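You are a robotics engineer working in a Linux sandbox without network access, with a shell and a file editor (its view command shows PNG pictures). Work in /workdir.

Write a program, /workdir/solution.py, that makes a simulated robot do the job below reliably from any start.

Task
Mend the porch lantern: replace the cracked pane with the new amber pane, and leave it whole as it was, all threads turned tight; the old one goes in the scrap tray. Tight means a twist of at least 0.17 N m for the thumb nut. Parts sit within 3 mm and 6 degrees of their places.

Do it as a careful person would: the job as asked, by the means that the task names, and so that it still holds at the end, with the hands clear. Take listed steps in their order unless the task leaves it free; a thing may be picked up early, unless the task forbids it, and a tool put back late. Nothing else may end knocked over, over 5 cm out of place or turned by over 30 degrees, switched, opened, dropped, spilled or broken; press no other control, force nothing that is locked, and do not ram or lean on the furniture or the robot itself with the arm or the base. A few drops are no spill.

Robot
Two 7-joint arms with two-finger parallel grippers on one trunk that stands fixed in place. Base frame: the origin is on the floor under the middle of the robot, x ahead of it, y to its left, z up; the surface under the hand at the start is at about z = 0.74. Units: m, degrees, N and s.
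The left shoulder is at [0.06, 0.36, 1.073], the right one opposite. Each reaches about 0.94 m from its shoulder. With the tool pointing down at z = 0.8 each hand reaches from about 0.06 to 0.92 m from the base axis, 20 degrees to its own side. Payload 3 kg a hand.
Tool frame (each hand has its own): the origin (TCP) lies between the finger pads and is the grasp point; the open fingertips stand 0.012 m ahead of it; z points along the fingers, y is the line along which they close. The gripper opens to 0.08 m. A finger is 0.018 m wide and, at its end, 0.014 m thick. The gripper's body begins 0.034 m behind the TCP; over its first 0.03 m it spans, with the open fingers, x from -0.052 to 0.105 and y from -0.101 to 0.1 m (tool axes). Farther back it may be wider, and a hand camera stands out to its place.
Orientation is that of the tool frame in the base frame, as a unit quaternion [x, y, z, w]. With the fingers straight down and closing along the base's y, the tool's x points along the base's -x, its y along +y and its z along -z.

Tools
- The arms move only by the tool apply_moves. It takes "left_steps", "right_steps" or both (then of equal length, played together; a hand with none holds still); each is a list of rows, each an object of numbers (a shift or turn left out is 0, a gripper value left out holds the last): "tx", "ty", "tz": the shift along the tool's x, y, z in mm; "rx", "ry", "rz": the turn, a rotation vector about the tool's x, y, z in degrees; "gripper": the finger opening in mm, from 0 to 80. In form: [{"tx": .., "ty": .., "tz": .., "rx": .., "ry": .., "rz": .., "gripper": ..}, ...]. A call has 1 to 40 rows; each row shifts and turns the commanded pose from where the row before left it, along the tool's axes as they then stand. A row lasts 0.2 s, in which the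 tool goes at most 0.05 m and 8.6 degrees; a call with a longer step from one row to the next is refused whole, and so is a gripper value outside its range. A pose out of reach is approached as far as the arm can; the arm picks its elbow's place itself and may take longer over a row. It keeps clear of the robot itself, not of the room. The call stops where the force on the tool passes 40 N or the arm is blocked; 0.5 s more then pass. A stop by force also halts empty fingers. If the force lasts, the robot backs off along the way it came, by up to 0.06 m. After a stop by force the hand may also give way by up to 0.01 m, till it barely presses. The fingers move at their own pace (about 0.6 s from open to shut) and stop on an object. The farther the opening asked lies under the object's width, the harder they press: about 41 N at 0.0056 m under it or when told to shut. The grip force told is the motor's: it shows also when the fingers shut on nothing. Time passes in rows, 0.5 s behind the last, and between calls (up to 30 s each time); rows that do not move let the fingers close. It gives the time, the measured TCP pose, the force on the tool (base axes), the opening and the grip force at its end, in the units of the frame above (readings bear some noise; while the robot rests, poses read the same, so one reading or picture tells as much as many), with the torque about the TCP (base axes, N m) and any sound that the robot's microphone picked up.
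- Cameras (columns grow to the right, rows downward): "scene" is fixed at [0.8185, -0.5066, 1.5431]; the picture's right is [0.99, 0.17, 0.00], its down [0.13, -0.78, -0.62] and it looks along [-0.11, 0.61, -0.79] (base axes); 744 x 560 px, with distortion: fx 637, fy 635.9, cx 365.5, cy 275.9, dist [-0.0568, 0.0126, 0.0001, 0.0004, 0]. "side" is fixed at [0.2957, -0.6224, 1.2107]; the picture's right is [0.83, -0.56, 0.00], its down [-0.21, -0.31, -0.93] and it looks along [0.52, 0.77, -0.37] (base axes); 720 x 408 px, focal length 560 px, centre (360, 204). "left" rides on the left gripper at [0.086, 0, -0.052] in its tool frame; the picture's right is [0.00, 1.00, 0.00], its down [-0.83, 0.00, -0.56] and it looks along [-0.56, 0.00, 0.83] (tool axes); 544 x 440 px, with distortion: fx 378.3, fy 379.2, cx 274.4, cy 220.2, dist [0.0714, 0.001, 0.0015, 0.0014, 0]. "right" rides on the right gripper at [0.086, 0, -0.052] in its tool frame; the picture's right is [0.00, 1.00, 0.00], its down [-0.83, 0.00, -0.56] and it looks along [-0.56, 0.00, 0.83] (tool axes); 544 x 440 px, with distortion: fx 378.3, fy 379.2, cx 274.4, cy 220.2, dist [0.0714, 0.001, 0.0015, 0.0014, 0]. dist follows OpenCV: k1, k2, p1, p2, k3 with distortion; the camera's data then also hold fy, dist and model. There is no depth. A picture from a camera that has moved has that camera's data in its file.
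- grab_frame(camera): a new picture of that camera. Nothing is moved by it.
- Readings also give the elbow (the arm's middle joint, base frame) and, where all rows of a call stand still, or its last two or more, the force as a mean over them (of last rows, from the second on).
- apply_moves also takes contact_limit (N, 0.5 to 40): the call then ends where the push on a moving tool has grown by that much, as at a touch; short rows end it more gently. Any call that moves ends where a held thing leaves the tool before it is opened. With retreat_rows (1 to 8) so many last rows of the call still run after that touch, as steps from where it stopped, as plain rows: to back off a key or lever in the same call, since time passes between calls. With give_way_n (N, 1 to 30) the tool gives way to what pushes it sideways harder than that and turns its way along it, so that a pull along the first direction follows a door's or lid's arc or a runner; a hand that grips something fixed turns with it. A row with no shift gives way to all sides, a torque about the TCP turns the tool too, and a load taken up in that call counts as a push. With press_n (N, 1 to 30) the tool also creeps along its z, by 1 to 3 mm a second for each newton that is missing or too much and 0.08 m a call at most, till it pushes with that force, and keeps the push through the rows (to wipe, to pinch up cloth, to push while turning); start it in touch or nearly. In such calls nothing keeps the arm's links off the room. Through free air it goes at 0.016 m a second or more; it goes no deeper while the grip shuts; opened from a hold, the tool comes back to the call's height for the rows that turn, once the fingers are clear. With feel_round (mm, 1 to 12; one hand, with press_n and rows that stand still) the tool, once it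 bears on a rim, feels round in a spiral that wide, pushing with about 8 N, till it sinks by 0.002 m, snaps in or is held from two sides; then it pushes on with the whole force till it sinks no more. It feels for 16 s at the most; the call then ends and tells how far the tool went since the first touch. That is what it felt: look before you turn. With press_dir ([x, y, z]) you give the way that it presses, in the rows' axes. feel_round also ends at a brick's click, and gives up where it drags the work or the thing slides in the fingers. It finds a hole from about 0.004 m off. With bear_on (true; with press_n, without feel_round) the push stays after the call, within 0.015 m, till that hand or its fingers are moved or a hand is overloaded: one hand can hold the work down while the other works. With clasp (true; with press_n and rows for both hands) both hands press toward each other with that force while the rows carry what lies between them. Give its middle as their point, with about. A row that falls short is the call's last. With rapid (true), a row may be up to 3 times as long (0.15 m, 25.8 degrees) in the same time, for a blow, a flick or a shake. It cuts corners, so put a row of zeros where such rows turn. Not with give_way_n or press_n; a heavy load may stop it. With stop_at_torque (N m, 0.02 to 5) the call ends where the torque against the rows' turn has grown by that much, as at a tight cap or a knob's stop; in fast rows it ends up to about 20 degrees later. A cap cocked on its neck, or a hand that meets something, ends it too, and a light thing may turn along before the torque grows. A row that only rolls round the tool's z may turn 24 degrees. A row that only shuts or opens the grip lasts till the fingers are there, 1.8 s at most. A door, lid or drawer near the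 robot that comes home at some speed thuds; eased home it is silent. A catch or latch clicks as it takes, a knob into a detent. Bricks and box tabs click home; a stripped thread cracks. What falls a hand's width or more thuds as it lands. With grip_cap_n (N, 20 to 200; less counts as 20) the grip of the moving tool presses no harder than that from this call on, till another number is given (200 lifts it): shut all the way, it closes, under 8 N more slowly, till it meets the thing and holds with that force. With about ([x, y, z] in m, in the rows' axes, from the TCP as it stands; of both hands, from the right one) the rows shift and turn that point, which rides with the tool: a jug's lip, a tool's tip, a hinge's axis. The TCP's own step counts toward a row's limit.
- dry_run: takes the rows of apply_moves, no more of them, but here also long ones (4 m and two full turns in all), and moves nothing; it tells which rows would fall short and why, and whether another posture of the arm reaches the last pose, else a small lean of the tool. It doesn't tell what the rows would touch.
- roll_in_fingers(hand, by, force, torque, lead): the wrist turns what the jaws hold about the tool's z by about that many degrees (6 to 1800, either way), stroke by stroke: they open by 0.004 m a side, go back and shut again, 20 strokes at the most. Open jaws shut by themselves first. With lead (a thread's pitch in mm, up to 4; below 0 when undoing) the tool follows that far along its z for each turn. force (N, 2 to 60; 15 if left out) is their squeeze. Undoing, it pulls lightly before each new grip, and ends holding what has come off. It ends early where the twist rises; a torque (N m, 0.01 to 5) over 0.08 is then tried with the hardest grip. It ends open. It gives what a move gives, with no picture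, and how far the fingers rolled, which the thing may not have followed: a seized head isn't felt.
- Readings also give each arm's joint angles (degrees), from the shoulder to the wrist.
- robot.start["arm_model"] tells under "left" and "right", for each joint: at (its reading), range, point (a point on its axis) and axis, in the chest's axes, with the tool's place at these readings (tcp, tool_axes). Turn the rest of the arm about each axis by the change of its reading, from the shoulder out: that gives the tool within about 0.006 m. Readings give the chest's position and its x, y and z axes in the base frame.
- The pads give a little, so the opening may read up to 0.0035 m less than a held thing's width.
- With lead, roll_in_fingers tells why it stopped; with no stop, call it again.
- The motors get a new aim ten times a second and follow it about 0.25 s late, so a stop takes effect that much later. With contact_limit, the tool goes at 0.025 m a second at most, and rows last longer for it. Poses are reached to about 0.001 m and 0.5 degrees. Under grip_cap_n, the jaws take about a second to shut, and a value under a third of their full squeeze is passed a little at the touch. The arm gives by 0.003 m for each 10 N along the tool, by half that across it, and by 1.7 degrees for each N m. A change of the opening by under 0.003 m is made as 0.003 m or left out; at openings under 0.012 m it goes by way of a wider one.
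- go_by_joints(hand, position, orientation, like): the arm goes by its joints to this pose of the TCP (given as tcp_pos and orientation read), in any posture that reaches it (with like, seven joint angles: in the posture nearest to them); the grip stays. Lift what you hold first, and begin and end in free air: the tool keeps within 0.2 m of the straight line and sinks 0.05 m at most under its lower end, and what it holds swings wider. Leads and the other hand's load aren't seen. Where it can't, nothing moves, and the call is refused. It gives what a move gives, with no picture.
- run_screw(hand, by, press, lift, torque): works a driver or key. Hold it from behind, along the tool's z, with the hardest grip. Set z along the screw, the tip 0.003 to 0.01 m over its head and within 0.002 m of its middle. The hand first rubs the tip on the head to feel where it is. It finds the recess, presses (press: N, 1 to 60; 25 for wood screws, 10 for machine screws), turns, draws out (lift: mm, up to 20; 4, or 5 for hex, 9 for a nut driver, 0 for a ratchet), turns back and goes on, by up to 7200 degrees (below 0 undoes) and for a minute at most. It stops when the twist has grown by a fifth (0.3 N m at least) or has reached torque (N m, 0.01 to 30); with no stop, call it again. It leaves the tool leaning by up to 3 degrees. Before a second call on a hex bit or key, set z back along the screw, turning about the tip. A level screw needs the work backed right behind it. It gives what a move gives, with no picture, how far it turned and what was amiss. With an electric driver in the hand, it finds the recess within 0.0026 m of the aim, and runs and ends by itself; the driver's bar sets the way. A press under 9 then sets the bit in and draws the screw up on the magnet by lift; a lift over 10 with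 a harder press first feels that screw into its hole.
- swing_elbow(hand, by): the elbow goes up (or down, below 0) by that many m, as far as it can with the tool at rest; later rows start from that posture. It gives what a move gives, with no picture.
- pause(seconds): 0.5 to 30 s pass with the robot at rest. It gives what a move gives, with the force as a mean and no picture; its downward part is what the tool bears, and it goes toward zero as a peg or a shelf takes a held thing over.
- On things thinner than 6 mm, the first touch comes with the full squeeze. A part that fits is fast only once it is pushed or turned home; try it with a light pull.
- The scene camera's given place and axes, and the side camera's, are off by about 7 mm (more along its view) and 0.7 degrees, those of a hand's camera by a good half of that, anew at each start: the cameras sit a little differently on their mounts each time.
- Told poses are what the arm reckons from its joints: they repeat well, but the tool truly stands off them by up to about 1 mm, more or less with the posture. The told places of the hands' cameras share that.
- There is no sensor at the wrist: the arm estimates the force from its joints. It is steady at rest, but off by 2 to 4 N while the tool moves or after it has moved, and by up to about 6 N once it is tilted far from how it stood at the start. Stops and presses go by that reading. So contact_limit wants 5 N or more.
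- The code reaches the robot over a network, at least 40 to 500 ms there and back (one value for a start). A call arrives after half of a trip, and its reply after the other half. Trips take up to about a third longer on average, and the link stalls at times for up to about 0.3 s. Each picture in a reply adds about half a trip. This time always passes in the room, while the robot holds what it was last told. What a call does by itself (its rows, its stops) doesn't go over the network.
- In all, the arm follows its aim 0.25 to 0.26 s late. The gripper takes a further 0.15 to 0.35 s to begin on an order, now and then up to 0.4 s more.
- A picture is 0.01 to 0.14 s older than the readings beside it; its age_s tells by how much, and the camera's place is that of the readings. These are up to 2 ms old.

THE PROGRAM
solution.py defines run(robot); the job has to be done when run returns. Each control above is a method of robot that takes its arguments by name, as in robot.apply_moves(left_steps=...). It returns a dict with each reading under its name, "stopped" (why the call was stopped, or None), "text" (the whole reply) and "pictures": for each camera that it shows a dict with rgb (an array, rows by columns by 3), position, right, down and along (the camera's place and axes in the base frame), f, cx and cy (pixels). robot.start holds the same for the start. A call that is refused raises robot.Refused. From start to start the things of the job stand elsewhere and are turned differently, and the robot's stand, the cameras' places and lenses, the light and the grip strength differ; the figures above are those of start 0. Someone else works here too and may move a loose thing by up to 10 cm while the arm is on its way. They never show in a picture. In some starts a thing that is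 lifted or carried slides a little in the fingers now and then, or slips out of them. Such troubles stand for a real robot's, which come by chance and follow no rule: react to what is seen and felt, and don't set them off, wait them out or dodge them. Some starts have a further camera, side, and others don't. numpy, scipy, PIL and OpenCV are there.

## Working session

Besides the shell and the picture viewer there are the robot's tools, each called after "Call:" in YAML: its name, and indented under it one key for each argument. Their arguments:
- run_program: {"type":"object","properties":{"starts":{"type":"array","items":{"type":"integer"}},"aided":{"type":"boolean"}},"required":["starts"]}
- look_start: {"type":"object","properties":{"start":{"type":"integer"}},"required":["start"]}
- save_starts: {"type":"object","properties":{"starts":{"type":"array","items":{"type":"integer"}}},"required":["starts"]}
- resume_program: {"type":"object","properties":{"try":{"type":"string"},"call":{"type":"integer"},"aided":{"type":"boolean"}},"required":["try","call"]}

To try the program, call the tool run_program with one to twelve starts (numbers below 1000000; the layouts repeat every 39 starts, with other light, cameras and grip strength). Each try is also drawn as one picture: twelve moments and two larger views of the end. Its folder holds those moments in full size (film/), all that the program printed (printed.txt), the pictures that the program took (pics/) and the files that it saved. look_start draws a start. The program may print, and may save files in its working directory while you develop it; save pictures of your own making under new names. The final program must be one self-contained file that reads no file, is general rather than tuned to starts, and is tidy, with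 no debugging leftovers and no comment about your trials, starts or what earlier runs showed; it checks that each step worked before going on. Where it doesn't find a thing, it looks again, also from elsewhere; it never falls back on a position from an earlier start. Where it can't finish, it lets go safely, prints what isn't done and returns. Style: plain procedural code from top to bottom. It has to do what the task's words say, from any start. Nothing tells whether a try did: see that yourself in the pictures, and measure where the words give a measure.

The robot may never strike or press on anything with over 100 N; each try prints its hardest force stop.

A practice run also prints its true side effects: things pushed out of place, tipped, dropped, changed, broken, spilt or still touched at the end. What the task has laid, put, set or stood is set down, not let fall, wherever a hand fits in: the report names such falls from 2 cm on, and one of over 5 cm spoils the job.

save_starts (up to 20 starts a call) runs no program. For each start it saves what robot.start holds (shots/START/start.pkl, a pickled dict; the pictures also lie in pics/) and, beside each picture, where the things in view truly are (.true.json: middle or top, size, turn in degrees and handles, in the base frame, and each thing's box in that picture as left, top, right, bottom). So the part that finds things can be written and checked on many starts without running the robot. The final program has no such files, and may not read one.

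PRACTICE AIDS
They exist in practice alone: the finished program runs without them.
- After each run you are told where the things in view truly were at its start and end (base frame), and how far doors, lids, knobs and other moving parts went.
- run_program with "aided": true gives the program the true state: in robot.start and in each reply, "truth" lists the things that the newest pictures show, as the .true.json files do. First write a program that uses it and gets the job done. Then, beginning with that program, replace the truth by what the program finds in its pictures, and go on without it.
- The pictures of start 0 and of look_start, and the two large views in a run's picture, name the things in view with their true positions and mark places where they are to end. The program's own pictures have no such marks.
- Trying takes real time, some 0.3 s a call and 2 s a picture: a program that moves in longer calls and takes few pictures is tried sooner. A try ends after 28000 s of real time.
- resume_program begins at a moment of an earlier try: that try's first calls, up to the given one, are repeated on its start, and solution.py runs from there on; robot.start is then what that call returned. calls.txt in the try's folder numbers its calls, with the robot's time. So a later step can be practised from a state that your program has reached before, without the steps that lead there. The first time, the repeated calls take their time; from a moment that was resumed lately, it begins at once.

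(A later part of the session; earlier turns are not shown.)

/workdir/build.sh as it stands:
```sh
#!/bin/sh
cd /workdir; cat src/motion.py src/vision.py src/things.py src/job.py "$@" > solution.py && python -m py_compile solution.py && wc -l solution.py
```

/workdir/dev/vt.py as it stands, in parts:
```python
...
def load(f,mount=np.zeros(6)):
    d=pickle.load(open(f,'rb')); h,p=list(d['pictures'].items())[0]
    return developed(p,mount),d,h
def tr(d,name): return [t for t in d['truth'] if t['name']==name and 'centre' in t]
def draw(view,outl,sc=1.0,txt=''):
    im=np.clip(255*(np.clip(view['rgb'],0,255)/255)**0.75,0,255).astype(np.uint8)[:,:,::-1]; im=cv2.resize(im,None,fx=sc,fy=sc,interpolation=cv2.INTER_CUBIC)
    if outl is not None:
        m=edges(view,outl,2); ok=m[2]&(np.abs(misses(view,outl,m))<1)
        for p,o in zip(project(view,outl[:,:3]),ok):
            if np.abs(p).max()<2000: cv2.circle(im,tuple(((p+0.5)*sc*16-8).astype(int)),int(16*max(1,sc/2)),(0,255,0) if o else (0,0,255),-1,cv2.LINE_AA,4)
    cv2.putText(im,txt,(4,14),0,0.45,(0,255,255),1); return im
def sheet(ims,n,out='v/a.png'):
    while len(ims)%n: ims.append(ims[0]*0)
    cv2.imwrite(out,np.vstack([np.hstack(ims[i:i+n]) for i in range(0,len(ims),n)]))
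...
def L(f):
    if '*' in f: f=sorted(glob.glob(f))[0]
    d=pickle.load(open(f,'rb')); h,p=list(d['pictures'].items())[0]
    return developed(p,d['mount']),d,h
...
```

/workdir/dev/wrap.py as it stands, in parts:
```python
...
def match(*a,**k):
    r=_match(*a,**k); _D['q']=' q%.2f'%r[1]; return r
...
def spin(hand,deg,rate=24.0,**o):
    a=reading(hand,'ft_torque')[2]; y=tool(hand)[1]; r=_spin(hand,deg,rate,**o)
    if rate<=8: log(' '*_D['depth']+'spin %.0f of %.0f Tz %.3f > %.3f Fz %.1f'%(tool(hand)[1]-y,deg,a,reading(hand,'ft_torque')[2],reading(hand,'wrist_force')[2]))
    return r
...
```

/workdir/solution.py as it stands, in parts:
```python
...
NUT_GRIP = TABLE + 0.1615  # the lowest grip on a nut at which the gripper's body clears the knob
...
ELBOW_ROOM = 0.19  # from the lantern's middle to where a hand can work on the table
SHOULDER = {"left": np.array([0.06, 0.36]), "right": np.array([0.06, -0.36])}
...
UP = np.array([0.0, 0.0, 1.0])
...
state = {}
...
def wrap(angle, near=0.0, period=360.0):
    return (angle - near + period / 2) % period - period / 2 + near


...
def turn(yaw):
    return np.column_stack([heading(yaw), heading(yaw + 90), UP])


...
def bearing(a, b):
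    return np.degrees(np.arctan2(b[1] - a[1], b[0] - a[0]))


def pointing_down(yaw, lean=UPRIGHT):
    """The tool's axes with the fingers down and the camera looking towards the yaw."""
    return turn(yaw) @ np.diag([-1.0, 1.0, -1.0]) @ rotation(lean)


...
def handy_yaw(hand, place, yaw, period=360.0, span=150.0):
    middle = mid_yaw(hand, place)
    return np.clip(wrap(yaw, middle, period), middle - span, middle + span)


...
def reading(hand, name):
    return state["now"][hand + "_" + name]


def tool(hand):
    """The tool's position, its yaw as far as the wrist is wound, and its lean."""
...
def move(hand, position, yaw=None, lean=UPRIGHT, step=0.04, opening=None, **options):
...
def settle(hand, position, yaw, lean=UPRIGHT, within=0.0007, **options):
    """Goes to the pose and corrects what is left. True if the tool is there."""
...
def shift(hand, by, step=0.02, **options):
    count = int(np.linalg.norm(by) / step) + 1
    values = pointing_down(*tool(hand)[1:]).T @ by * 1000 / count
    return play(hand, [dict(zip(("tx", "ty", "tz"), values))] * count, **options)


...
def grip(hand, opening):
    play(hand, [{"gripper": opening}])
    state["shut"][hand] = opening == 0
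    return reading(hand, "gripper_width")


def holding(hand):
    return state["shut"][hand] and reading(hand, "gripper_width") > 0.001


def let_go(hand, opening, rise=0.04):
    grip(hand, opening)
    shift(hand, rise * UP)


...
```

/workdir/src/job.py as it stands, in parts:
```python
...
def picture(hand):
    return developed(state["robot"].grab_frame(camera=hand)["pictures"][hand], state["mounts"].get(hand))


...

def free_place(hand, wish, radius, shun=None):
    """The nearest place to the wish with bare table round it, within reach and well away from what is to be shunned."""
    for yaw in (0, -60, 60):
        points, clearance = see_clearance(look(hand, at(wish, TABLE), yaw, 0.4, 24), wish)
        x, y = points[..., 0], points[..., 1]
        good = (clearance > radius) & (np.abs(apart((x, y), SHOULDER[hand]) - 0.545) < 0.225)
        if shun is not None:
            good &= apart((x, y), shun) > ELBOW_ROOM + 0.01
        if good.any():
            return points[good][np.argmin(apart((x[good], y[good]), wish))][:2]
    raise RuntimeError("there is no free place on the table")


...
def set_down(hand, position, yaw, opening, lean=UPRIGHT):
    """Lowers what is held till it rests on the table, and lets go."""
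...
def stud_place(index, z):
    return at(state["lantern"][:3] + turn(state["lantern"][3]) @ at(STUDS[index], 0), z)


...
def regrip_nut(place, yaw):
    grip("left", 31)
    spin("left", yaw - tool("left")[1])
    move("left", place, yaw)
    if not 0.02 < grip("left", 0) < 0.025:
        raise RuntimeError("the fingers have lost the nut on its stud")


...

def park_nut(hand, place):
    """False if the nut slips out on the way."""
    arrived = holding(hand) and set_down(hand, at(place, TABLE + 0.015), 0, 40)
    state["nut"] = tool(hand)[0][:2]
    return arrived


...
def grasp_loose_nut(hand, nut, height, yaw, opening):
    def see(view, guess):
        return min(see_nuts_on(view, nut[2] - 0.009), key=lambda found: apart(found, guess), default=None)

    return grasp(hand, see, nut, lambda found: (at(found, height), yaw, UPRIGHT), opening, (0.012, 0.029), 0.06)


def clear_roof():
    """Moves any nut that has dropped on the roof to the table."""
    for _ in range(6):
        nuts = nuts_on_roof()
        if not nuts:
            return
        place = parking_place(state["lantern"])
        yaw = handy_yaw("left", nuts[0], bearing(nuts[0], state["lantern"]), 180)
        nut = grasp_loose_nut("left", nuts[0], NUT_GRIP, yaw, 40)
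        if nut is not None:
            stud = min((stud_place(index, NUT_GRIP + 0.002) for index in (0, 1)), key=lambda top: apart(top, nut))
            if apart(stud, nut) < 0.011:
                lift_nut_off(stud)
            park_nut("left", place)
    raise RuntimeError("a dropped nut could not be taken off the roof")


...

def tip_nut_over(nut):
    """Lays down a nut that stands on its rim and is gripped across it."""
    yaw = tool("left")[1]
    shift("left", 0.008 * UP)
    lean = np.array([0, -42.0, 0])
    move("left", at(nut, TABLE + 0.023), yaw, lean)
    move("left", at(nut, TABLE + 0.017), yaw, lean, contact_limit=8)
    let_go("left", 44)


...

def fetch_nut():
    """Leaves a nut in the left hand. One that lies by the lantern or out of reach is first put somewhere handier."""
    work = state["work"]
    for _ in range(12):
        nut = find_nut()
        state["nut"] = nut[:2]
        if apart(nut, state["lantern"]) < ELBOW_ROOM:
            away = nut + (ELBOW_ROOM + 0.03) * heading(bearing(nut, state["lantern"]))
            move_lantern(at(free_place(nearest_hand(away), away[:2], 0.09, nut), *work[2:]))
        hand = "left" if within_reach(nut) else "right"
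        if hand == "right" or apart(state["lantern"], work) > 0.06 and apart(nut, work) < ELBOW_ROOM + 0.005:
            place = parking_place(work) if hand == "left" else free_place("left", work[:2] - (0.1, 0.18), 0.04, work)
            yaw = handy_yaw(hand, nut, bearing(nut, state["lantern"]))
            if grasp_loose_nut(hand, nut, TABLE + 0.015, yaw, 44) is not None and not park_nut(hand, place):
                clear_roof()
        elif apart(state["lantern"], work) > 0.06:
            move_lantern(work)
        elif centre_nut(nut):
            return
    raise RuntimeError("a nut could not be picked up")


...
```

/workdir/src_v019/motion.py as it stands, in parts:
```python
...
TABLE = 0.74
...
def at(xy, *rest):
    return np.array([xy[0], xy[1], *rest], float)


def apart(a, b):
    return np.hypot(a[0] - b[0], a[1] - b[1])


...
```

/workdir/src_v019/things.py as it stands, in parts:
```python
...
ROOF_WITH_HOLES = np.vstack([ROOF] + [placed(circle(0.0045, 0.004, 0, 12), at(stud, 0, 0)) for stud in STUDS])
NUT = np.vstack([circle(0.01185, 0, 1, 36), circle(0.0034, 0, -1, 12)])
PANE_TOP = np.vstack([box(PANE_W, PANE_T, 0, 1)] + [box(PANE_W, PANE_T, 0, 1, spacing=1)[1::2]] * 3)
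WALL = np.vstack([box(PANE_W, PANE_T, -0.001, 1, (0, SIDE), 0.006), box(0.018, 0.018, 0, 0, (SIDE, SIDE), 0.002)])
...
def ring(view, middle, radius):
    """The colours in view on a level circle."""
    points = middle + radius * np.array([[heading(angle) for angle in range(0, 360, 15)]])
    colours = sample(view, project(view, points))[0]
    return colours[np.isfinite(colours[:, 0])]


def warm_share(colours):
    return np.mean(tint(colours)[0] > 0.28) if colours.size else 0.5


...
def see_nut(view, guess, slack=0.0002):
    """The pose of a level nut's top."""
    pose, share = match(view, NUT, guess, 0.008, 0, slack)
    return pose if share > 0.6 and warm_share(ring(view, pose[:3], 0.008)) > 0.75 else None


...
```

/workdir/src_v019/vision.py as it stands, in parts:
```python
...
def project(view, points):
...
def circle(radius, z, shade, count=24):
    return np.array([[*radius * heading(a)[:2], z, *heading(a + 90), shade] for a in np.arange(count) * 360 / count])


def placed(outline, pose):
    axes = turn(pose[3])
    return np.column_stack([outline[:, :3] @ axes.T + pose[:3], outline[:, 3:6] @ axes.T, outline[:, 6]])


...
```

```bash
cd /workdir && ls dev runs && cat dev/wrap.py dev/lg.sh dev/vt.py dev/pk.py dev/h_test.py
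```

```text
dev:
aid1.py
aid2.py
aidlib.py
arm.py
base.py
col.py
e1.py
e2.py
e3.py
e4.py
e5.py
e6.py
e7.py
e8.py
e9.py
h_test.py
job_aided.py
lg.sh
motion_aided.py
mounts.pkl
orth.py
pk.py
t_carry.py
t_edge.py
t_flip.py
t_nut.py
t_slip.py
t_wide.py
tile.py
truthsee.py
vis0.py
vt.py
wrap.py

runs:
003_start1
004_start1
005_start1
006_start1
007_start1
008_start1
009_start1
009_start2
009_start3
009_start4
010_start5
011_start5
012_start1
013_start2
014_start2
014_start3
014_start6
015_start10
015_start11
015_start2
015_start4
015_start5
015_start7
015_start8
015_start9
016_start0
016_start1
016_start2
016_start3
017_start1
017_start2
017_start3
017_start4
017_start5
017_start6
017_start7
017_start8
018_start10
018_start11
018_start12
018_start13
018_start14
018_start15
018_start16
018_start9
019_start12
019_start16
019_start17
019_start18
019_start19
019_start20
019_start21
019_start22
020_start21
021_start17
022_start17
023_start17
024_start17
025_start17
026_start17
027_start17
028_start17
029_start17
029_start2
029_start21
029_start24
030_start21


# ---- development logging ----
import pickle, sys, time, traceback
def log(*a):
    with open('log.txt','a') as f: print(*a,file=f)
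def _fmt(x):
    if isinstance(x,np.ndarray): return '['+' '.join(('%.4f'%v if abs(v)<2 else '%.1f'%v) for v in x.ravel()[:9])+']'
    if isinstance(x,(list,tuple)): return '('+','.join(_fmt(v) for v in x)+')'
    if isinstance(x,dict): return 'view'
    if isinstance(x,(float,np.floating)): return '%.4g'%x
    return getattr(x,'__name__',str(x))
_D={'depth':0,'n':0,'truth':None}
def _truth(p,names):
    ts=[t for t in _D['truth'] or [] if t['name'] in names and 'centre' in t]
    if not ts or p is None: return ''
    t=min(ts,key=lambda t:apart(t['centre'],p))
    return ' T:%s d%s z%.3f y%.0f t%s'%(t['name'].split()[-1],np.round((p[:2]-t['centre'][:2])*1000,1).tolist(),t['centre'][2],t['yaw'],t['tilt'])
def picture(hand):
    r=state['robot'].grab_frame(camera=hand); _D['n']+=1; _D['truth']=r.get('truth'); f=sys._getframe(1)
    while f.f_code.co_name in('look','w','grasp','seek'): f=f.f_back
    pickle.dump({**state['now'],**r,'mount':state['mounts'].get(hand)},open('%03d_%s.pkl'%(_D['n'],f.f_code.co_name),'wb'))
    return developed(r['pictures'][hand],state['mounts'].get(hand))
_NAMES={'see_held_roof':['lantern roof'],'see_roof':['lantern roof'],'see_frame':['lantern frame'],'see_tray':['scrap tray'],'see_new_pane':['amber pane'],'see_nut':['thumb nut']}
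def _wrap(name,enter):
    g=globals()[name]
    def w(*a,**k):
        ind=' '*_D['depth']
        if enter: log(ind+'> %s t%.0f'%(name,state['now']['clock']),*[_fmt(x) for x in a])
        _D['depth']+=1; _D['q']=''
        try: r=g(*a,**k)
        finally: _D['depth']-=1
        if r is not None or not enter: log(ind+'%s #%d %s%s'%(name,_D['n'],_fmt(r),_D['q'] if not enter else '')+(_truth(r,_NAMES[name]) if name in _NAMES else ''))
        return r
    w.__name__=name; globals()[name]=w
_match=match
def match(*a,**k):
    r=_match(*a,**k); _D['q']=' q%.2f'%r[1]; return r
_play=play
def play(hand,rows,**o):
    r=_play(hand,rows,**o); n=state['now']; snd=[l for l in n['text'].split('\n') if 'sound' in l]
    if r or snd or 'feel_round' in o: log(' '*_D['depth']+'! t%.0f %s %s y%.0f w%s'%(n['clock'],hand[0],_fmt(tool(hand)[0]),tool(hand)[1],reading(hand,'gripper_width')),(n['stopped'] or 'feel'*('feel_round' in o)).split('): ')[-1][:52],*snd)
    return r
for _n in 'see_held_roof see_roof see_frame see_tray see_new_pane see_nut see_stud see_nuts_on see_cracks see_pane_top solve_mount free_place held_pane lies_in_tray set_down'.split(): _wrap(_n,False)
for _n in 'bring_lantern_near find_cracked_pane take_nuts_off take_roof_off scrap_old_pane fit_new_pane put_roof_on put_nuts_on put_lantern_back move_lantern calibrate unscrew lantern_turn lift_nut_off run_nut clear_roof fetch_nut centre_nut tip_nut_over start_nut tighten regrip_pane lower_into_slots lay_in_tray take_new_pane withdraw park_roof'.split(): _wrap(_n,True)
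_spin=spin
def spin(hand,deg,rate=24.0,**o):
    a=reading(hand,'ft_torque')[2]; y=tool(hand)[1]; r=_spin(hand,deg,rate,**o)
    if rate<=8: log(' '*_D['depth']+'spin %.0f of %.0f Tz %.3f > %.3f Fz %.1f'%(tool(hand)[1]-y,deg,a,reading(hand,'ft_torque')[2],reading(hand,'wrist_force')[2]))
    return r
_straighten=straighten
def straighten(hand):
    a=reading(hand,'joint angles'); t=state['now']['clock']; p=tool(hand)[0]; _straighten(hand); b=reading(hand,'joint angles')
    if state['now']['clock']>t: log(' '*_D['depth']+'straighten',hand[0],'%.1fs'%(state['now']['clock']-t),np.round(a).astype(int),np.round(b).astype(int),np.round((tool(hand)[0]-p)*1000),state['now']['stopped'] or '')
_grasp=grasp
def grasp(hand,*a):
    r=_grasp(hand,*a); log(' '*_D['depth']+'grasp %s t%.0f %s w%s'%('ok' if r is not None else 'MISS',state['now']['clock'],_fmt(tool(hand)[0]),reading(hand,'gripper_width'))); return r
_run=run
def run(robot):
    t=time.process_time()
    try: _run(robot)
    except Exception: print(traceback.format_exc()[-700:])
    print('clock',state['now']['clock'],'pics',_D['n'],'cpu %.0f'%(time.process_time()-t))
#!/bin/sh
# condensed log: only stops, misses, None, step headers
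for f in "$@"; do echo "== $f"; grep -E '^>|!|MISS|None|False|held_pane|regrip|clear_roof|tip_nut|lantern_turn #.* -?[0-9]{2,}\.' runs/$f/log.txt | sed 's/the force on the tool changed.*/F/; s/the torque grew.*/TQ/' | cut -c1-110; done
import sys,glob,pickle,time,numpy as np,cv2
exec(open('src/motion.py').read()); exec(open('src/vision.py').read()); exec(open('src/things.py').read())
np.set_printoptions(precision=2,suppress=True,linewidth=200)
def load(f,mount=np.zeros(6)):
    d=pickle.load(open(f,'rb')); h,p=list(d['pictures'].items())[0]
    return developed(p,mount),d,h
def tr(d,name): return [t for t in d['truth'] if t['name']==name and 'centre' in t]
def draw(view,outl,sc=1.0,txt=''):
    im=np.clip(255*(np.clip(view['rgb'],0,255)/255)**0.75,0,255).astype(np.uint8)[:,:,::-1]; im=cv2.resize(im,None,fx=sc,fy=sc,interpolation=cv2.INTER_CUBIC)
    if outl is not None:
        m=edges(view,outl,2); ok=m[2]&(np.abs(misses(view,outl,m))<1)
        for p,o in zip(project(view,outl[:,:3]),ok):
            if np.abs(p).max()<2000: cv2.circle(im,tuple(((p+0.5)*sc*16-8).astype(int)),int(16*max(1,sc/2)),(0,255,0) if o else (0,0,255),-1,cv2.LINE_AA,4)
    cv2.putText(im,txt,(4,14),0,0.45,(0,255,255),1); return im
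def sheet(ims,n,out='v/a.png'):
    while len(ims)%n: ims.append(ims[0]*0)
    cv2.imwrite(out,np.vstack([np.hstack(ims[i:i+n]) for i in range(0,len(ims),n)]))
def tpose(t,dz): return np.array([*t['centre'][:2],t['centre'][2]-dz,t['yaw']+90.])
def calib(run,ROOF,verbose=False):
    fs=sorted(glob.glob(run+'/*_mend.pkl'))[3:]; M={}
    for h in('left','right'):
        L=[load(f) for f in fs]; L=[l for l in L if l[2]==h]
        if not L: continue
        T=tpose(tr(L[0][1],'lantern roof')[0],0.027)
        ps=[match(l[0],ROOF,T,0.012,4,0.004)[0] for l in L]
        m,p=solve_mount([l[0] for l in L],ROOF,ps,np.zeros(6)); M[h]=m; M[h+'p']=p
        if verbose:
            e=np.array([fit(mounted(l[0],m),ROOF,p,0.004)[0]-p for l in L])*[1000,1000,1000,1]
            print(run[5:],h[0],m*[1000,1000,1000,1,1,1],'err',(p-T)[[0,1,3]]*[1000,1000,1],'scatter',np.abs(e).max(0))
    return M
def mm_off(v,O,reach=5):
    m=edges(v,O,reach); n=np.cross(O[:,3:6],UP); g=((project(v,O[:,:3]+0.001*n)-project(v,O[:,:3]))*m[1]).sum(1)
    return np.where(m[2],-misses(v,O,m)/g,np.nan)
MM=pickle.load(open('dev/mounts.pkl','rb'))
def loadc(f):
    v,d,h=load(f); return mounted(v,MM[f.rsplit('/',1)[0],h]),d,h
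def L(f):
    if '*' in f: f=sorted(glob.glob(f))[0]
    d=pickle.load(open(f,'rb')); h,p=list(d['pictures'].items())[0]
    return developed(p,d['mount']),d,h
def P(run,n): return L('runs/%s/%03d_*.pkl'%(run,n))
import sys,cv2,numpy as np,pickle
out=sys.argv[1]; n=int(sys.argv[2]); sc=float(sys.argv[3]); ims=[]
for f in sys.argv[4:]:
    d=pickle.load(open(f,'rb')); im=list(d['pictures'].values())[0]['rgb'][:,:,::-1]
    im=cv2.resize(im,(int(544*sc),int(440*sc)),interpolation=cv2.INTER_CUBIC if sc>1 else cv2.INTER_AREA)
    cv2.putText(im,f.split('/')[-1][:-4],(5,18),0,0.55,(0,255,255),1); ims.append(im)
while len(ims)%n: ims.append(ims[0]*0)
cv2.imwrite(out,np.vstack([np.hstack(ims[i:i+n]) for i in range(0,len(ims),n)]))


def log(*a):
    with open('log.txt','a') as f: print(*a,file=f)
def truths(cam="scene"):
    r = state['robot'].grab_frame(camera=cam)
    return r.get('truth', [])
def tell(s, hand="left", cam="scene"):
    n = state["now"]; T = truths(cam)
    t = [(np.round(x['centre'], 4).tolist(), x['tilt'], round(x['yaw'])) for x in T if x['name'] in ('amber pane',) and (abs(x['centre'][2]-0.817)>0.003 or x['centre'][0]>0.55)]
    t += [(np.round(x['centre'][:2], 4).tolist(), round(x['yaw'])) for x in T if x['name'] in ('lantern frame',) and 'centre' in x]
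    log(s, n['clock'], np.round(tool(hand)[0], 4), n[hand+'_wrist_force'], n[hand+'_gripper_width'], (n['stopped'] or '')[28:50], t)
    return T
def loose(T):
    return [x for x in T if x['name']=='amber pane' and x['centre'][2]<0.80][0]
def lay_flat(hand, foot, ahead, length):
    yaw, lean = handy_yaw(hand, foot, bearing((0,0),ahead) + 90, 180), np.array([15.0, 0, 0])
    if pointing_down(yaw, lean)[:, 2] @ ahead < 0:
        lean = -lean
    along = pointing_down(yaw, lean)[:, 2]
    across = np.cos(np.radians(15)) * ahead + np.sin(np.radians(15)) * UP
    settle(hand, foot - length * along + 0.045 * UP, yaw, lean, step=0.03)
    move(hand, foot - length * along - 0.006 * UP, yaw, lean, contact_limit=8)
    grip(hand, 14)
    move(hand, foot - 0.098 * along, yaw, lean, step=0.006)
    grip(hand, 70)
    for slope in np.radians([40, 50, 60, 70, 78]):
        top = foot + PANE_H * (np.cos(slope) * UP - np.sin(slope) * ahead)
        move(hand, top + 0.033 * across + 0.006 * along, yaw, lean, step=0.006)
    shift(hand, -0.008 * ahead, step=0.002)
    shift(hand, 0.08 * UP)
def glide(hand, poses, **options):
    here, yaw, lean = tool(hand); axes = pointing_down(yaw, lean); rows = []
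    for position, yaw, lean in poses:
        goal = pointing_down(yaw, lean)
        rows.append(dict(zip(("tx", "ty", "tz", "rx", "ry", "rz"), [*axes.T @ (position - here) * 1000, *Rotation.from_matrix(axes.T @ goal).as_rotvec(degrees=True)])))
        here, axes = position, goal
    return play(hand, rows, **options)
```

View /workdir/start0/pics/000_scene.png

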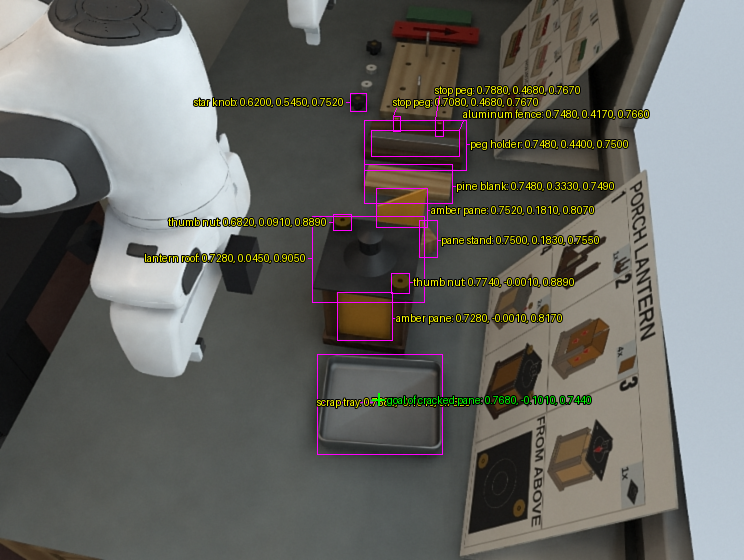

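```bash
cd /workdir && cat dev/t_nut.py; cat runs/030_start21/log.txt; for r in runs/01[6-9]* runs/029*; do n=$(grep -c 'left the tool' $r/log.txt); [ $n -gt 0 ] && { echo "$r"; grep -B0 'left the tool' $r/log.txt | cut -c1-80; }; done; ls runs/029_start21/*.pkl | tail -40 | xargs -n1 basename | tr '\n' ' '
```

```text
def run(robot):
    state.clear()
    r = robot.pause(seconds=0.5)
    state.update(robot=robot, now=r, mounts={}, shut={"left": False, "right": False}, working="left")
    P = np.array([0.44, 0.50]); yaw = bearing(SHOULDER["left"], P) + 90
    travel("left", at(P, 0.82), yaw, 40)
    for a in [40, 45, 50, 55, 60, 0, -35, -40, -45, -50]:
        lean = np.array([0, a, 0.0])
        ok = settle("left", at(P, TABLE + 0.06), yaw, lean)
        move("left", at(P, TABLE + 0.008), yaw, lean, contact_limit=6)
        shift("left", -0.002 * UP)
        log(a, ok, round(tool("left")[0][2] * 1000 - 740, 1), 'tip', round(12.2 * np.cos(np.radians(a)) + 9 * abs(np.sin(np.radians(a))), 1), state['now']['left_wrist_force'], np.round(tool("left")[2], 1), state['now']['left_joint angles'])
        move("left", at(P, TABLE + 0.06), yaw, lean)
40 True 15.1 tip 15.1 [-3.2, 1.6, 7.2] [ 0.1 40.   0. ] [-53.3, 27.6, 21.4, 141.8, 55.8, 36.0, 24.5]
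45 True 14.7 tip 15.0 [-1.5, 0.8, 9.6] [ 0.1 45.2  0. ] [-54.4, 29.2, 20.1, 140.1, 56.5, 41.6, 22.0]
50 True 14.3 tip 14.7 [-2.5, -0.2, 8.1] [ 0.  50.2  0. ] [-55.3, 31.1, 18.8, 138.1, 56.4, 47.0, 20.2]
55 True 16.2 tip 14.4 [-4.0, -1.5, 6.6] [ 0.1 54.4  0. ] [-56.1, 32.4, 17.8, 136.9, 57.3, 51.3, 18.6]
60 True 21.9 tip 13.9 [-2.7, -1.7, 4.6] [ 0.  59.5  0. ] [-57.1, 33.7, 16.8, 135.2, 56.7, 57.2, 17.8]
0 True 12.6 tip 12.2 [-1.2, 2.1, 2.1] [ 0.1 -0.1 -0. ] [-16.1, 22.6, -2.3, 151.7, 8.9, 5.7, 83.3]
-35 True 15.4 tip 15.2 [-1.0, 1.0, 5.2] [  0.1 -35.1  -0. ] [53.2, 45.1, -51.4, 147.4, 8.4, 18.5, 108.2]
-40 True 23.5 tip 15.1 [-2.0, 0.1, 3.8] [  0.1 -39.4  -0. ] [62.7, 53.3, -55.4, 146.2, 22.8, 23.5, 99.5]
-45 True 33.2 tip 15.0 [-3.8, -0.3, 2.4] [ -0.1 -44.7   0. ] [68.3, 59.0, -58.2, 144.9, 24.7, 28.8, 99.8]
-50 True 41.1 tip 14.7 [-3.9, 1.8, 3.6] [  0.1 -49.4  -0. ] [71.6, 62.5, -59.7, 144.2, 22.9, 32.3, 102.3]
runs/017_start4
 ! t653 l [0.4779 0.2637 0.9100] y-83 w0.0 the held thing left the tool; the com
--
  ! t737 l [0.4974 -0.2554 0.9603] y-160 w0.0 the held thing left the tool; the 
--
  ! t791 l [0.5316 -0.1323 0.9607] y-36 w0.0 the held thing left the tool; the c
runs/017_start5
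  ! t270 l [0.4367 -0.1848 0.7655] y-0 w0.004 the held thing left the tool; the 
runs/017_start6
  ! t908 l [0.4531 -0.0843 0.8533] y57 w0.0 the held thing left the tool; the co
runs/018_start10
  ! t884 l [0.5331 0.1636 0.9607] y47 w0.0 the held thing left the tool; the com
--
  ! t1101 l [0.5465 0.3043 0.8970] y-43 w0.0 the held thing left the tool; the c
runs/018_start12
   ! t429 l [0.5545 -0.0952 0.9291] y57 w0.0 the held thing left the tool; the c
--
  ! t458 l [0.4442 0.1408 0.7886] y0 w0.0 the held thing left the tool; the comm
runs/018_start9
  ! t402 l [0.4962 0.3095 0.9590] y0 w0.0 the held thing left the tool; the comm
runs/019_start17
  ! t587 l [0.4141 0.0652 1.0157] y-87 w0.0 the held thing left the tool; the co
runs/019_start18
  ! t612 l [0.4063 0.0671 1.0174] y-89 w0.0 the held thing left the tool; the co
runs/019_start22
  ! t565 r [0.4473 -0.1602 0.9592] y-0 w0.0 the held thing left the tool; the co
runs/029_start17
 ! t579 r [0.6311 -0.0179 1.0405] y91 w0.0 the held thing left the tool; the com
runs/029_start21
  ! t889 l [0.5427 0.3527 0.8827] y-56 w0.0 the held thing left the tool; the co
051_find_lantern.pkl 052_inspect_pane.pkl 053_scrap_old_pane.pkl 054_scrap_old_pane.pkl 055_held_pane.pkl 056_lies_in_tray.pkl 057_find_lantern.pkl 058_take_new_pane.pkl 059_take_new_pane.pkl 060_take_new_pane.pkl 061_held_pane.pkl 062_lower_into_slots.pkl 063_lower_into_slots.pkl 064_find_lantern.pkl 065_inspect_pane.pkl 066_find_roof.pkl 067_find_lantern.pkl 068_grasp_knob.pkl 069_put_roof_on.pkl 070_find_roof.pkl 071_roof_is_seated.pkl 072_roof_is_seated.pkl 073_find_lantern.pkl 074_find_nut.pkl 075_grasp_loose_nut.pkl 076_start_nut.pkl 077_find_lantern.pkl 078_nuts_on_roof.pkl 079_nuts_on_roof.pkl 080_find_lantern.pkl 081_find_nut.pkl 082_grasp_loose_nut.pkl 083_start_nut.pkl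 084_find_lantern.pkl 085_start_nut.pkl 086_find_lantern.pkl 087_nuts_on_roof.pkl 088_nuts_on_roof.pkl 089_free_place.pkl 090_grasp_loose_nut.pkl 
```

```bash
cd /workdir && cat dev/t_edge.py; cat dev/t_flip.py | head -60; cat dev/arm.py | head -60
```

```text
import pickle
def run(robot):
    state.clear()
    r = robot.pause(seconds=0.5)
    state.update(robot=robot, now=r, mounts={}, shut={"left": True, "right": False}, working="left")
    move("left", np.array([0.72, 0.2, 0.903]), 0, step=0.02); tell('out')
    lay_flat("left", np.array([0.66, 0.05, TABLE]), heading(-80), 0.095)
    for k, (p, yaw) in enumerate([((0.50, -0.27, 1.05), 0), ((0.60, -0.27, 1.05), 0), ((0.56, -0.20, 1.05), -60), ((0.56, -0.40, 1.05), 90), ((0.62, -0.35, 1.05), 180)]):
        travel("right", np.array(p), yaw)
        pickle.dump({**state['now'], **robot.grab_frame(camera="right"), 'mount': None}, open('%03d_edge.pkl' % k, 'wb'))


def run(robot):
    state.clear()
    r = robot.pause(seconds=0.5)
    state.update(robot=robot, now=r, mounts={}, shut={"left": True, "right": False}, working="left")
    move("left", np.array([0.72, 0.2, 0.903]), 0, step=0.02); tell('out')
    lay_flat("left", np.array([0.77, 0.08, TABLE]), heading(3), 0.095)
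    T = tell('laid'); p = loose(T); c = np.array(p['centre'])
    L = np.array([0.459, 0.067, TABLE]); out = heading(3)
    grip("left", 70)
    yaw = wrap(p['yaw'], -90, 180)
    settle("left", at(c, TABLE + 0.03), yaw)
    move("left", at(c, TABLE + 0.008), yaw, contact_limit=6); tell('pressed')
    z = tool("left")[0][2]
    move("left", at(L + 0.165 * out, z - 0.002), -87, step=0.008); tell('dragged')
    shift("left", 0.02 * UP)
    for variant in ('inner', 'side'):
        T = tell(variant); p = loose(T); c = np.array(p['centre'])
        L = at([x for x in T if x['name']=='lantern frame'][0]['centre'], TABLE)
        W = 0.036
        grip("left", W * 1000)
        yaw = -87 if variant == 'inner' else -177
        def pose(reach, rise, theta):
            if variant == 'side':
                return L + reach * out + rise * UP - pointing_down(yaw) @ (-0.009, 0, 0.012), yaw, UPRIGHT
            lean = np.array([theta, 0, 0])
            return L + reach * out + rise * UP - pointing_down(yaw, lean) @ (0, W / 2, 0.012), yaw, lean
        low = 0.0015 if variant == 'inner' else 0.0005
        first = (c - L) @ out + PANE_H / 2 + 0.008
        settle("left", *pose(first, 0.01, 4))
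        settle("left", *pose(first, low, 4), within=0.0004); tell('hover')
        B = 0.06
        move("left", *pose(B + PANE_H - 0.003, low, 4), step=0.003); T = tell('push')
        for k in range(1, 9):
            move("left", *pose(B + PANE_H - 0.003 - 0.0015 * k, low + 0.0015 * k, 4), step=0.003); T = tell('lift'); log('   ', loose(T)['foot_top_z'], np.round(tool('left')[2], 1))
        shift("left", 0.02 * out + 0.02 * UP)
import pickle,numpy as np
from scipy.spatial.transform import Rotation as Rot
from scipy.optimize import least_squares
d=pickle.load(open('shots/1/start.pkl','rb')); M=d['arm_model']; C=np.array([0,0,1.073])
def fk(h,q):
    m=M[h]; R=np.eye(3); t=np.zeros(3); pts=[]
    for a,p,dq in zip(m['axis'],m['point'],np.radians(np.array(q)-m['at'])):
        pts.append(R@p+t+C)
        Q=Rot.from_rotvec(np.array(a)*dq).as_matrix(); t=t+R@(p-Q@p); R=R@Q
    return R@m['tcp']+t+C, R@np.array(m['tool_axes']).T, np.array(pts)
def ik(h,p,R,q0,q3=None):
    rg=np.array(M[h]['range'])
    def f(q):
        a,B,_=fk(h,q); e=[*(a-p)*10,*Rot.from_matrix(B@R.T).as_rotvec()]
        if q3 is not None: e.append((q[2]-q3)*0.01)
        return e
    s=least_squares(f,np.clip(q0,rg[:,0]+1,rg[:,1]-1),bounds=(rg[:,0],rg[:,1]))
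    return s.x,np.linalg.norm(s.fun[:6])
if __name__=='__main__':
  np.set_printoptions(precision=2,suppress=True,linewidth=200)
  for T in ([0.708,-0.19],[0.708,-0.29],[0.808,-0.14],[0.708,-0.09],[0.62,-0.25]):
    print(T)
    for th in (37,):
        dv=np.array([np.cos(np.radians(th)),0,-np.sin(np.radians(th))])
        R=np.column_stack([[0,-1,0],np.cross(dv,[0,-1,0]),dv]); p=np.array([T[0]+0.064,T[1],0.746])-0.1*dv
        for q3 in (-40,0,30,60,90):
            q,e=ik('right',p,R,[0,30,q3,120,0,-20,-60],q3)
            print('  ',th,q3,np.round(q),round(e,3),'elbow',fk('right',q)[2][3],'wrist',fk('right',q)[2][5])
```

```bash
cd /workdir && cat > /tmp/t1.py <<'E'
exec(open('dev/vt.py').read())
for f in sorted(glob.glob('runs/01[89]*/*_grasp_loose_nut.pkl')+glob.glob('runs/029*/*_grasp_loose_nut.pkl')):
    v,d,h=L(f); p=np.array(d[h+'_tcp_pos'])
    if p[2]>0.85: continue
    pose,q=match(v,NUT,at(p,TABLE+0.014,0),0.008,0,0.0002)
    t=min(tr(d,'thumb nut'),key=lambda t:apart(t['centre'],p))
    print(f[5:-20],'%.2f %.2f'%(q,warm_share(ring(v,pose[:3],0.008))),round(t['centre'][2],4),t['tilt'],end=' | ')
E
python /tmp/t1.py; echo; sed -n 410,420p runs/029_start21/calls.txt | cut -c1-150; grep -n -E 'free_place|solve_mount' runs/029_start21/log.txt | cut -c1-160
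```

```text
018_start10/072 1.00 1.00 0.747 0 | 018_start10/086 1.00 1.00 0.747 0 | 018_start10/107 1.00 1.00 0.747 0 | 018_start10/114 1.00 1.00 0.747 0 | 018_start10/121 1.00 1.00 0.747 0 | 018_start11/076 1.00 1.00 0.747 0 | 018_start11/096 0.98 1.00 0.747 0 | 018_start12/079 1.00 1.00 0.747 0 | 018_start12/097 1.00 1.00 0.747 0 | 018_start13/072 0.98 1.00 0.747 0 | 018_start13/090 0.90 1.00 0.747 0 | 018_start14/072 1.00 1.00 0.747 0 | 018_start14/090 1.00 1.00 0.747 0 | 018_start15/071 1.00 1.00 0.747 0 | 018_start15/087 0.98 1.00 0.747 0 | 018_start16/074 1.00 1.00 0.747 0 | 018_start16/082 1.00 1.00 0.747 0 | 018_start16/090 1.00 1.00 0.747 0 | 018_start16/106 1.00 1.00 0.747 0 | 018_start9/075 0.88 1.00 0.747 0 | 018_start9/089 0.81 1.00 0.747 0 | 019_start12/071 1.00 1.00 0.747 0 | 019_start12/087 1.00 1.00 0.747 0 | 019_start16/080 1.00 1.00 0.747 0 | 019_start16/096 1.00 1.00 0.747 0 | 019_start19/072 1.00 1.00 0.747 0 | 019_start19/086 1.00 1.00 0.747 0 | 019_start20/074 0.88 1.00 0.747 0 | 019_start20/092 0.90 1.00 0.747 0 | 029_start2/077 1.00 1.00 0.747 0 | 029_start2/098 1.00 1.00 0.747 0 | 029_start21/075 0.98 1.00 0.747 0 | 029_start21/082 0.69 1.00 0.747 180 | 029_start24/076 0.92 1.00 0.747 0 | 029_start24/093 0.90 1.00 0.747 0 | 
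410 901.8 s grab_frame
411 907.7 s apply_moves
412 908.0 s grab_frame
413 914.0 s apply_moves
414 914.4 s grab_frame
415 917.6 s apply_moves
416 918.0 s grab_frame
417 923.3 s apply_moves
418 930.0 s apply_moves
419 930.5 s grab_frame
420 931.8 s apply_moves
7:  solve_mount #9 ([-0.0019 -0.0046 0.0076 0.1913 -0.2462 0.2058],[0.7279 0.0949 0.8780 -0.2250])
8: free_place #10 [0.4929 0.0749]
17:  solve_mount #20 ([0.0001 -0.0036 -0.0049 -0.2242 -0.0131 0.2569],[0.4933 0.0736 0.8780 0.0153])
20:  solve_mount #27 ([-0.0026 -0.0044 0.0075 0.2087 -0.0451 0.0163],[0.4940 0.0742 0.8780 0.5346])
31: free_place #34 [0.4829 0.3149]
49: free_place #40 [0.5449 0.3549]
69: free_place #46 [0.4109 -0.1141]
189:  free_place #89 [0.5349 0.3669]
```

```bash
cd /workdir && cat > /tmp/t1.py <<'E'
exec(open('dev/vt.py').read())
INV=np.vstack([circle(0.01185, -0.005, 1, 36), circle(0.0034, 0, -1, 12)])
ims=[]
for f in sorted(glob.glob('runs/01[89]*/*_grasp_loose_nut.pkl')+glob.glob('runs/029*/*_grasp_loose_nut.pkl')):
    v,d,h=L(f); p=np.array(d[h+'_tcp_pos'])
    if p[2]>0.85: continue
    pose,q=match(v,NUT,at(p,TABLE+0.014,0),0.008,0,0.0002)
    pi,qi=match(v,INV,at(p,TABLE+0.014,0),0.008,0,0.0002)
    t=min(tr(d,'thumb nut'),key=lambda t:apart(t['centre'],p))
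    print(f[5:-20],'%.2f %.2f'%(q,qi),t['tilt'],end=' | ')
    if q<0.89 or f[5:-20] in('029_start21/075',):
        c=project(v,pose[:3]).astype(int)*4
        for o in (None,placed(NUT,pose),placed(INV,pi)):
            ims.append(draw(v,o,4)[c[1]-170:c[1]+150,c[0]-170:c[0]+170][::2,::2])
sheet(ims,6)
E
python /tmp/t1.py
```

```text
018_start10/072 1.00 0.44 0 | 018_start10/086 1.00 0.44 0 | 018_start10/107 1.00 0.44 0 | 018_start10/114 1.00 0.38 0 | 018_start10/121 1.00 0.44 0 | 018_start11/076 1.00 0.38 0 | 018_start11/096 0.98 0.38 0 | 018_start12/079 1.00 0.38 0 | 018_start12/097 1.00 0.40 0 | 018_start13/072 0.98 0.40 0 | 018_start13/090 0.90 0.38 0 | 018_start14/072 1.00 0.40 0 | 018_start14/090 1.00 0.35 0 | 018_start15/071 1.00 0.33 0 | 018_start15/087 0.98 0.33 0 | 018_start16/074 1.00 0.38 0 | 018_start16/082 1.00 0.38 0 | 018_start16/090 1.00 0.40 0 | 018_start16/106 1.00 0.40 0 | 018_start9/075 0.88 0.35 0 | 018_start9/089 0.81 0.38 0 | 019_start12/071 1.00 0.40 0 | 019_start12/087 1.00 0.40 0 | 019_start16/080 1.00 0.42 0 | 019_start16/096 1.00 0.38 0 | 019_start19/072 1.00 0.35 0 | 019_start19/086 1.00 0.35 0 | 019_start20/074 0.88 0.35 0 | 019_start20/092 0.90 0.35 0 | 029_start2/077 1.00 0.38 0 | 029_start2/098 1.00 0.38 0 | 029_start21/075 0.98 0.38 0 | 029_start21/082 0.69 0.96 180 | 029_start24/076 0.92 0.33 0 | 029_start24/093 0.90 0.33 0 | 
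```

View /workdir/v/a.png

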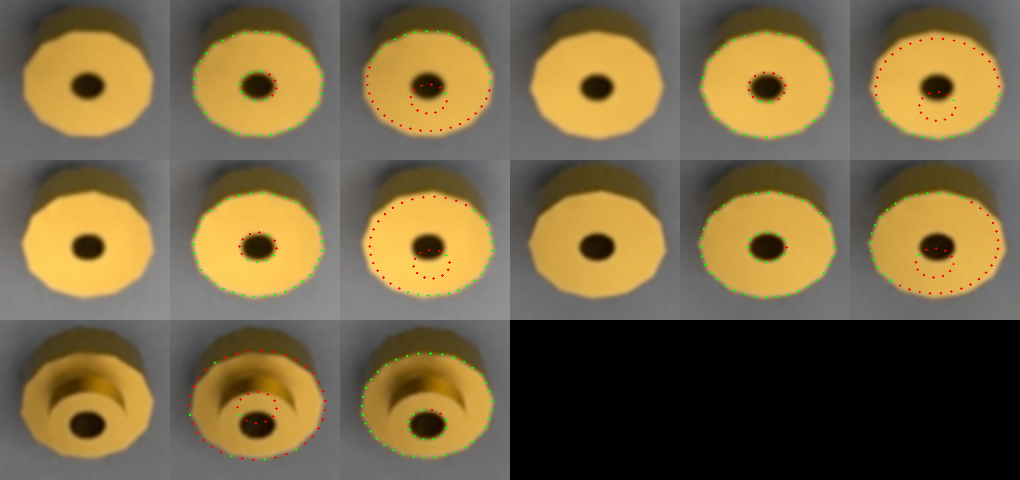

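```bash
cd /workdir && cp -r src src_v029 && python - <<'E'
import re
p='src/things.py'; s=open(p).read()
s=s.replace('''NUT = np.vstack([circle(0.01185, 0, 1, 36), circle(0.0034, 0, -1, 12)])
''','''NUT, UPTURNED_NUT = (np.vstack([circle(0.01185, z, 1, 36), circle(0.0034, 0, -1, 12)]) for z in (0, -0.005))
''')
s=s.replace('''    """The pose of a level nut's top."""
    pose, share = match(view, NUT, guess, 0.008, 0, slack)
    return pose if share > 0.6 and warm_share(ring(view, pose[:3], 0.008)) > 0.75 else None
''','''    """The pose of an upright nut's top."""
    pose, share = match(view, NUT, guess, 0.008, 0, slack)
    upright = share > max(0.6, match(view, UPTURNED_NUT, guess, 0.008, 0, slack)[1])
    return pose if upright and warm_share(ring(view, pose[:3], 0.008)) > 0.75 else None
''')
open(p,'w').write(s)
p='src/job.py'; s=open(p).read()
a=s.index('def tip_nut_over(nut):'); b=s.index('def fetch_nut():')
s=s[:a]+'''def roll_nut(nut, yaw, pinch):
    """Grips the nut across with the hand leaning one way and sets it down leaning the other way. Gives where it is then.

    The pinch is where the nut's middle lies in the tool's frame.
    """
    for angle, opening in ((-33.0, 0), (48.0, 38)):
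        lean = np.array([0, angle, 0])
        over = at(nut[:2] - (pointing_down(yaw, lean) @ pinch)[:2], TABLE + 0.034)
        settle("left", over, yaw, lean)
        move("left", at(over, TABLE + 0.016), yaw, lean, contact_limit=6)
        grip("left", opening)
        shift("left", 0.018 * UP)


def turn_nut_over(flat):
    """Takes the gripped nut to a roomy place and rolls it off its rim, or first on to its rim if it lies flat."""
    place = free_place("left", state["work"][:2] + (-0.02, 0.36), 0.125, state["lantern"], 0.3)
    yaw = bearing(SHOULDER["left"], place) + 90
    if park_nut("left", place, yaw):
        if flat:
            roll_nut(place, yaw, (0.006, 0, 0.0096))
        roll_nut(place, yaw, (-0.003, 0, 0.007))


def centre_nut(nut):
    """Grips a nut on the table from two sides in turn. True if it is then upright and centred in the fingers."""
    yaw = handy_yaw("left", nut, bearing(nut, state["lantern"]), span=105)
    if grasp_loose_nut("left", nut, TABLE + 0.015, yaw - 45, 44) is None:
        return False
    here, flat = tool("left")[0], reading("left", "gripper_width") > 0.019
    let_go("left", 36, 0.06)
    upright = see_nut(picture("left"), at(here, TABLE + 0.014, 0)) is not None
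    move("left", here, contact_limit=10)
    for swing in (90, -90):
        spin("left", swing)
        if grip("left", 0) > 0.019:
            if not upright:
                turn_nut_over(flat and swing > 0)
            return upright
        grip("left", 36)
    let_go("left", 44)
    return False


'''+s[b:]
s=s.replace('''"""Grips the nut across with the hand leaning one way and sets it down leaning the other way. Gives where it is then.
''','''"""Grips the nut across with the hand leaning one way and sets it down leaning the other way.
''')
s=s.replace('''def park_nut(hand, place):
    """False if the nut slips out on the way."""
    arrived = holding(hand) and set_down(hand, at(place, TABLE + 0.015), 0, 40)
''','''def park_nut(hand, place, yaw=0.0):
    """False if the nut slips out on the way."""
    arrived = holding(hand) and set_down(hand, at(place, TABLE + 0.015), yaw, 40)
''')
s=s.replace('''def free_place(hand, wish, radius, shun=None):
    """The nearest place to the wish with bare table round it, within reach and well away from what is to be shunned."""''','''def free_place(hand, wish, radius, shun=None, by=ELBOW_ROOM + 0.01):
    """The nearest place to the wish with bare table round it, within reach and that far from what is to be shunned."""''')
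s=s.replace("good &= apart((x, y), shun) > ELBOW_ROOM + 0.01","good &= apart((x, y), shun) > by")
s=s.replace('''    if not 0.02 < grip("left", 0) < 0.025:
        raise RuntimeError("the fingers have lost''','''    if grip("left", 0) < 0.008:
        raise RuntimeError("the fingers have lost''')
s=s.replace("stud_place(index, NUT_GRIP + 0.002) for index","stud_place(index, NUT_GRIP) for index")
open(p,'w').write(s)

p='dev/wrap.py'; s=open(p).read()
s=s.replace("'mount':state['mounts'].get(hand)}","'mount':state['mounts'].get(hand),'state':{k:v for k,v in state.items() if k not in('robot','now')}}")
s=s.replace("tip_nut_over","turn_nut_over roll_nut")
open(p,'w').write(s)
E
cat > dev/res.py <<'E'
"""res.py RUN PIC 'python body'  -> builds solution.py that restores the state saved with picture PIC and runs the body; prints the call number"""
import sys,glob,pickle,re,os,numpy as np
run,n,body=sys.argv[1],int(sys.argv[2]),sys.argv[3]
d=pickle.load(open(glob.glob('runs/%s/%03d_*.pkl'%(run,n))[0],'rb'))
calls=[l.split() for l in open('runs/%s/calls.txt'%run)]
g=[c for c in calls if len(c)>3 and c[3]=='grab_frame']
first=pickle.load(open(sorted(glob.glob('runs/%s/[0-9]*.pkl'%run))[0],'rb'))
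c=min(g,key=lambda c:abs(float(c[1])-d['clock']-0.2))
np.set_printoptions(precision=8)
src='''

from numpy import array
def run(robot):
    state.clear()
    state.update(%r)
    state.update(robot=robot, now=robot.pause(seconds=0.5))
    try:
%s
        print("ok")
    except (RuntimeError, robot.Refused) as trouble:
        print("Stopped", trouble)
'''%(d.get('state',{}),'\n'.join('        '+l for l in body.split('\n')))
open('/tmp/res_body.py','w').write(src)
os.system('./build.sh /tmp/res_body.py dev/wrap.py '+' '.join(sys.argv[4:]))
print('call',c[:2],'clock',d['clock'])
E
python dev/res.py 029_start21 86 'state.update(mounts={"left":array([-0.0026,-0.0044,0.0075,0.2087,-0.0451,0.0163]),"right":array([0.0001,-0.0036,-0.0049,-0.2242,-0.0131,0.2569])},shut={"left":False,"right":False},working="left",lantern=array([0.488,0.072,POST_TOP,182.4]),work=array([0.4929,0.0749,POST_TOP,180.]),home=array([0.728,0.095,POST_TOP,0]),roofed=True,screwed=[False,False],parked=[array([0.482,0.315])],nut=array([0.587,0.33]))
fetch_nut()
park_nut("left", state["nut"])'; sed -n 170,200p runs/029_start21/log.txt | cut -c1-150; sed -n 395,412p runs/029_start21/calls.txt
```

```text
1369 solution.py
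call ['445', '979.2'] clock 978.9
  > fetch_nut t914
   see_nuts_on #81 ([0.5845 0.3300 0.7490],[0.4812 0.3143 0.7490])
   > centre_nut t918 [0.5845 0.3300 0.7490]
    see_nuts_on #82 ([0.5896 0.3314 0.7490])
    grasp ok t939 [0.5894 0.3307 0.7546] w0.0228
   centre_nut #82 True
  see_stud #83 [0.4404 0.1148 0.8910]
  ! t955 l [0.4401 0.1149 0.9052] y66 w0.0225 the force on the tool changed by as much as was aske
  ! t958 l [0.4406 0.1157 0.8965] y66 w0.0216 it sank and bears again, or is held from two sides; 
  spin -90 of -90 Tz -0.030 > -0.160 Fz 4.6
  > lantern_turn t963
   see_roof #84 [0.4880 0.0692 0.8781 181.7] q0.94 T:roof d[0.0, -0.8] z0.905 y92 t0
  lantern_turn #84 -0.6826
  see_nut #85 None q0.27
 start_nut #85 False
 > clear_roof t974
  see_roof #86 [0.4880 0.0692 0.8779 181.7] q0.93 T:roof d[0.0, -0.8] z0.905 y92 t0
  see_nuts_on #87 ([0.4395 0.1141 0.8910])
  see_nuts_on #88 ([0.4436 0.1137 0.8910])
  free_place #89 [0.5349 0.3669]
  see_nuts_on #90 ([0.4386 0.1160 0.8910])
  grasp ok t1005 [0.4382 0.1159 0.9021] w0.0225
  > lift_nut_off t1005 [0.4407 0.1138 0.9035]
> withdraw t1012
 ! t1014 l [0.4399 0.1139 0.9037] y-221 w0.012 the force on the tool changed by as much as was aske
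395 875.9 s grab_frame
396 877.2 s apply_moves
397 878.3 s apply_moves
398 880.8 s apply_moves
399 882.8 s apply_moves
400 884.2 s apply_moves
401 886.0 s apply_moves
402 887.6 s apply_moves
403 889.4 s apply_moves
404 889.9 s grab_frame
405 892.6 s apply_moves
406 896.1 s go_by_joints
407 898.8 s apply_moves
408 899.2 s grab_frame
409 901.4 s apply_moves
410 901.8 s grab_frame
411 907.7 s apply_moves
412 908.0 s grab_frame
```

Call:
resume_program:
  try: "029_start21"
  call: 416
  aided: true

```text
start 21: the program ran to its end; ended at 1125 s after 92 calls; force stops 0; side effects: lantern frame was pushed out of place; picture: runs/031_start21/film.png
truly, at the start (base frame, m): amber pane middle [0.781, 0.274, 0.807], turned 23.0 degrees; amber pane middle [0.728, 0.049, 0.817], turned 0.0 degrees; amber pane middle [0.728, 0.141, 0.817], turned -180.0 degrees; lantern roof middle [0.728, 0.095, 0.905], turned -90.0 degrees; thumb nut middle [0.682, 0.141, 0.889], turned -90.0 degrees; thumb nut middle [0.774, 0.049, 0.889], turned -90.0 degrees; cracked pane middle [0.682, 0.095, 0.817], turned -90.0 degrees; scrap tray top [0.758, -0.14, 0.744], turned -90.0 degrees; pine blank middle [0.748, 0.383, 0.749], turned 0.0 degrees; stop peg middle [0.708, 0.518, 0.767], turned -90.0 degrees; aluminum fence middle [0.748, 0.467, 0.766], turned 0.0 degrees; star knob middle [0.62, 0.595, 0.752], turned 90.0 degrees; pane stand middle [0.779, 0.277, 0.755], turned 23.0 degrees; peg holder middle [0.748, 0.49, 0.75], turned -90.0 degrees
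truly, at the end (base frame, m): amber pane middle [0.486, 0.119, 0.817], turned -178.0 degrees; amber pane middle [0.49, 0.026, 0.817], turned 2.0 degrees; lantern roof middle [0.489, 0.073, 0.905], turned 92.0 degrees; thumb nut middle [0.482, 0.315, 0.747], turned 159.0 degrees; thumb nut middle [0.465, 0.459, 0.747], turned 160.0 degrees; cracked pane middle [0.775, -0.142, 0.745], turned 90.0 degrees; scrap tray top [0.758, -0.14, 0.744], turned -90.0 degrees; star knob middle [0.62, 0.595, 0.752], turned 90.0 degrees; stop peg middle [0.708, 0.518, 0.767], turned -90.0 degrees; aluminum fence middle [0.748, 0.467, 0.766], turned 0.0 degrees; peg holder middle [0.748, 0.49, 0.75], turned -90.0 degrees; pine blank middle [0.748, 0.383, 0.749], turned 0.0 degrees; stop peg middle [0.788, 0.518, 0.767], turned -90.0 degrees; pane stand middle [0.78, 0.277, 0.755], turned 23.0 degrees; lantern frame middle [0.488, 0.072, 0.815], turned 92.0 degrees
ok
clock 1125.2 pics 11 cpu 2
```

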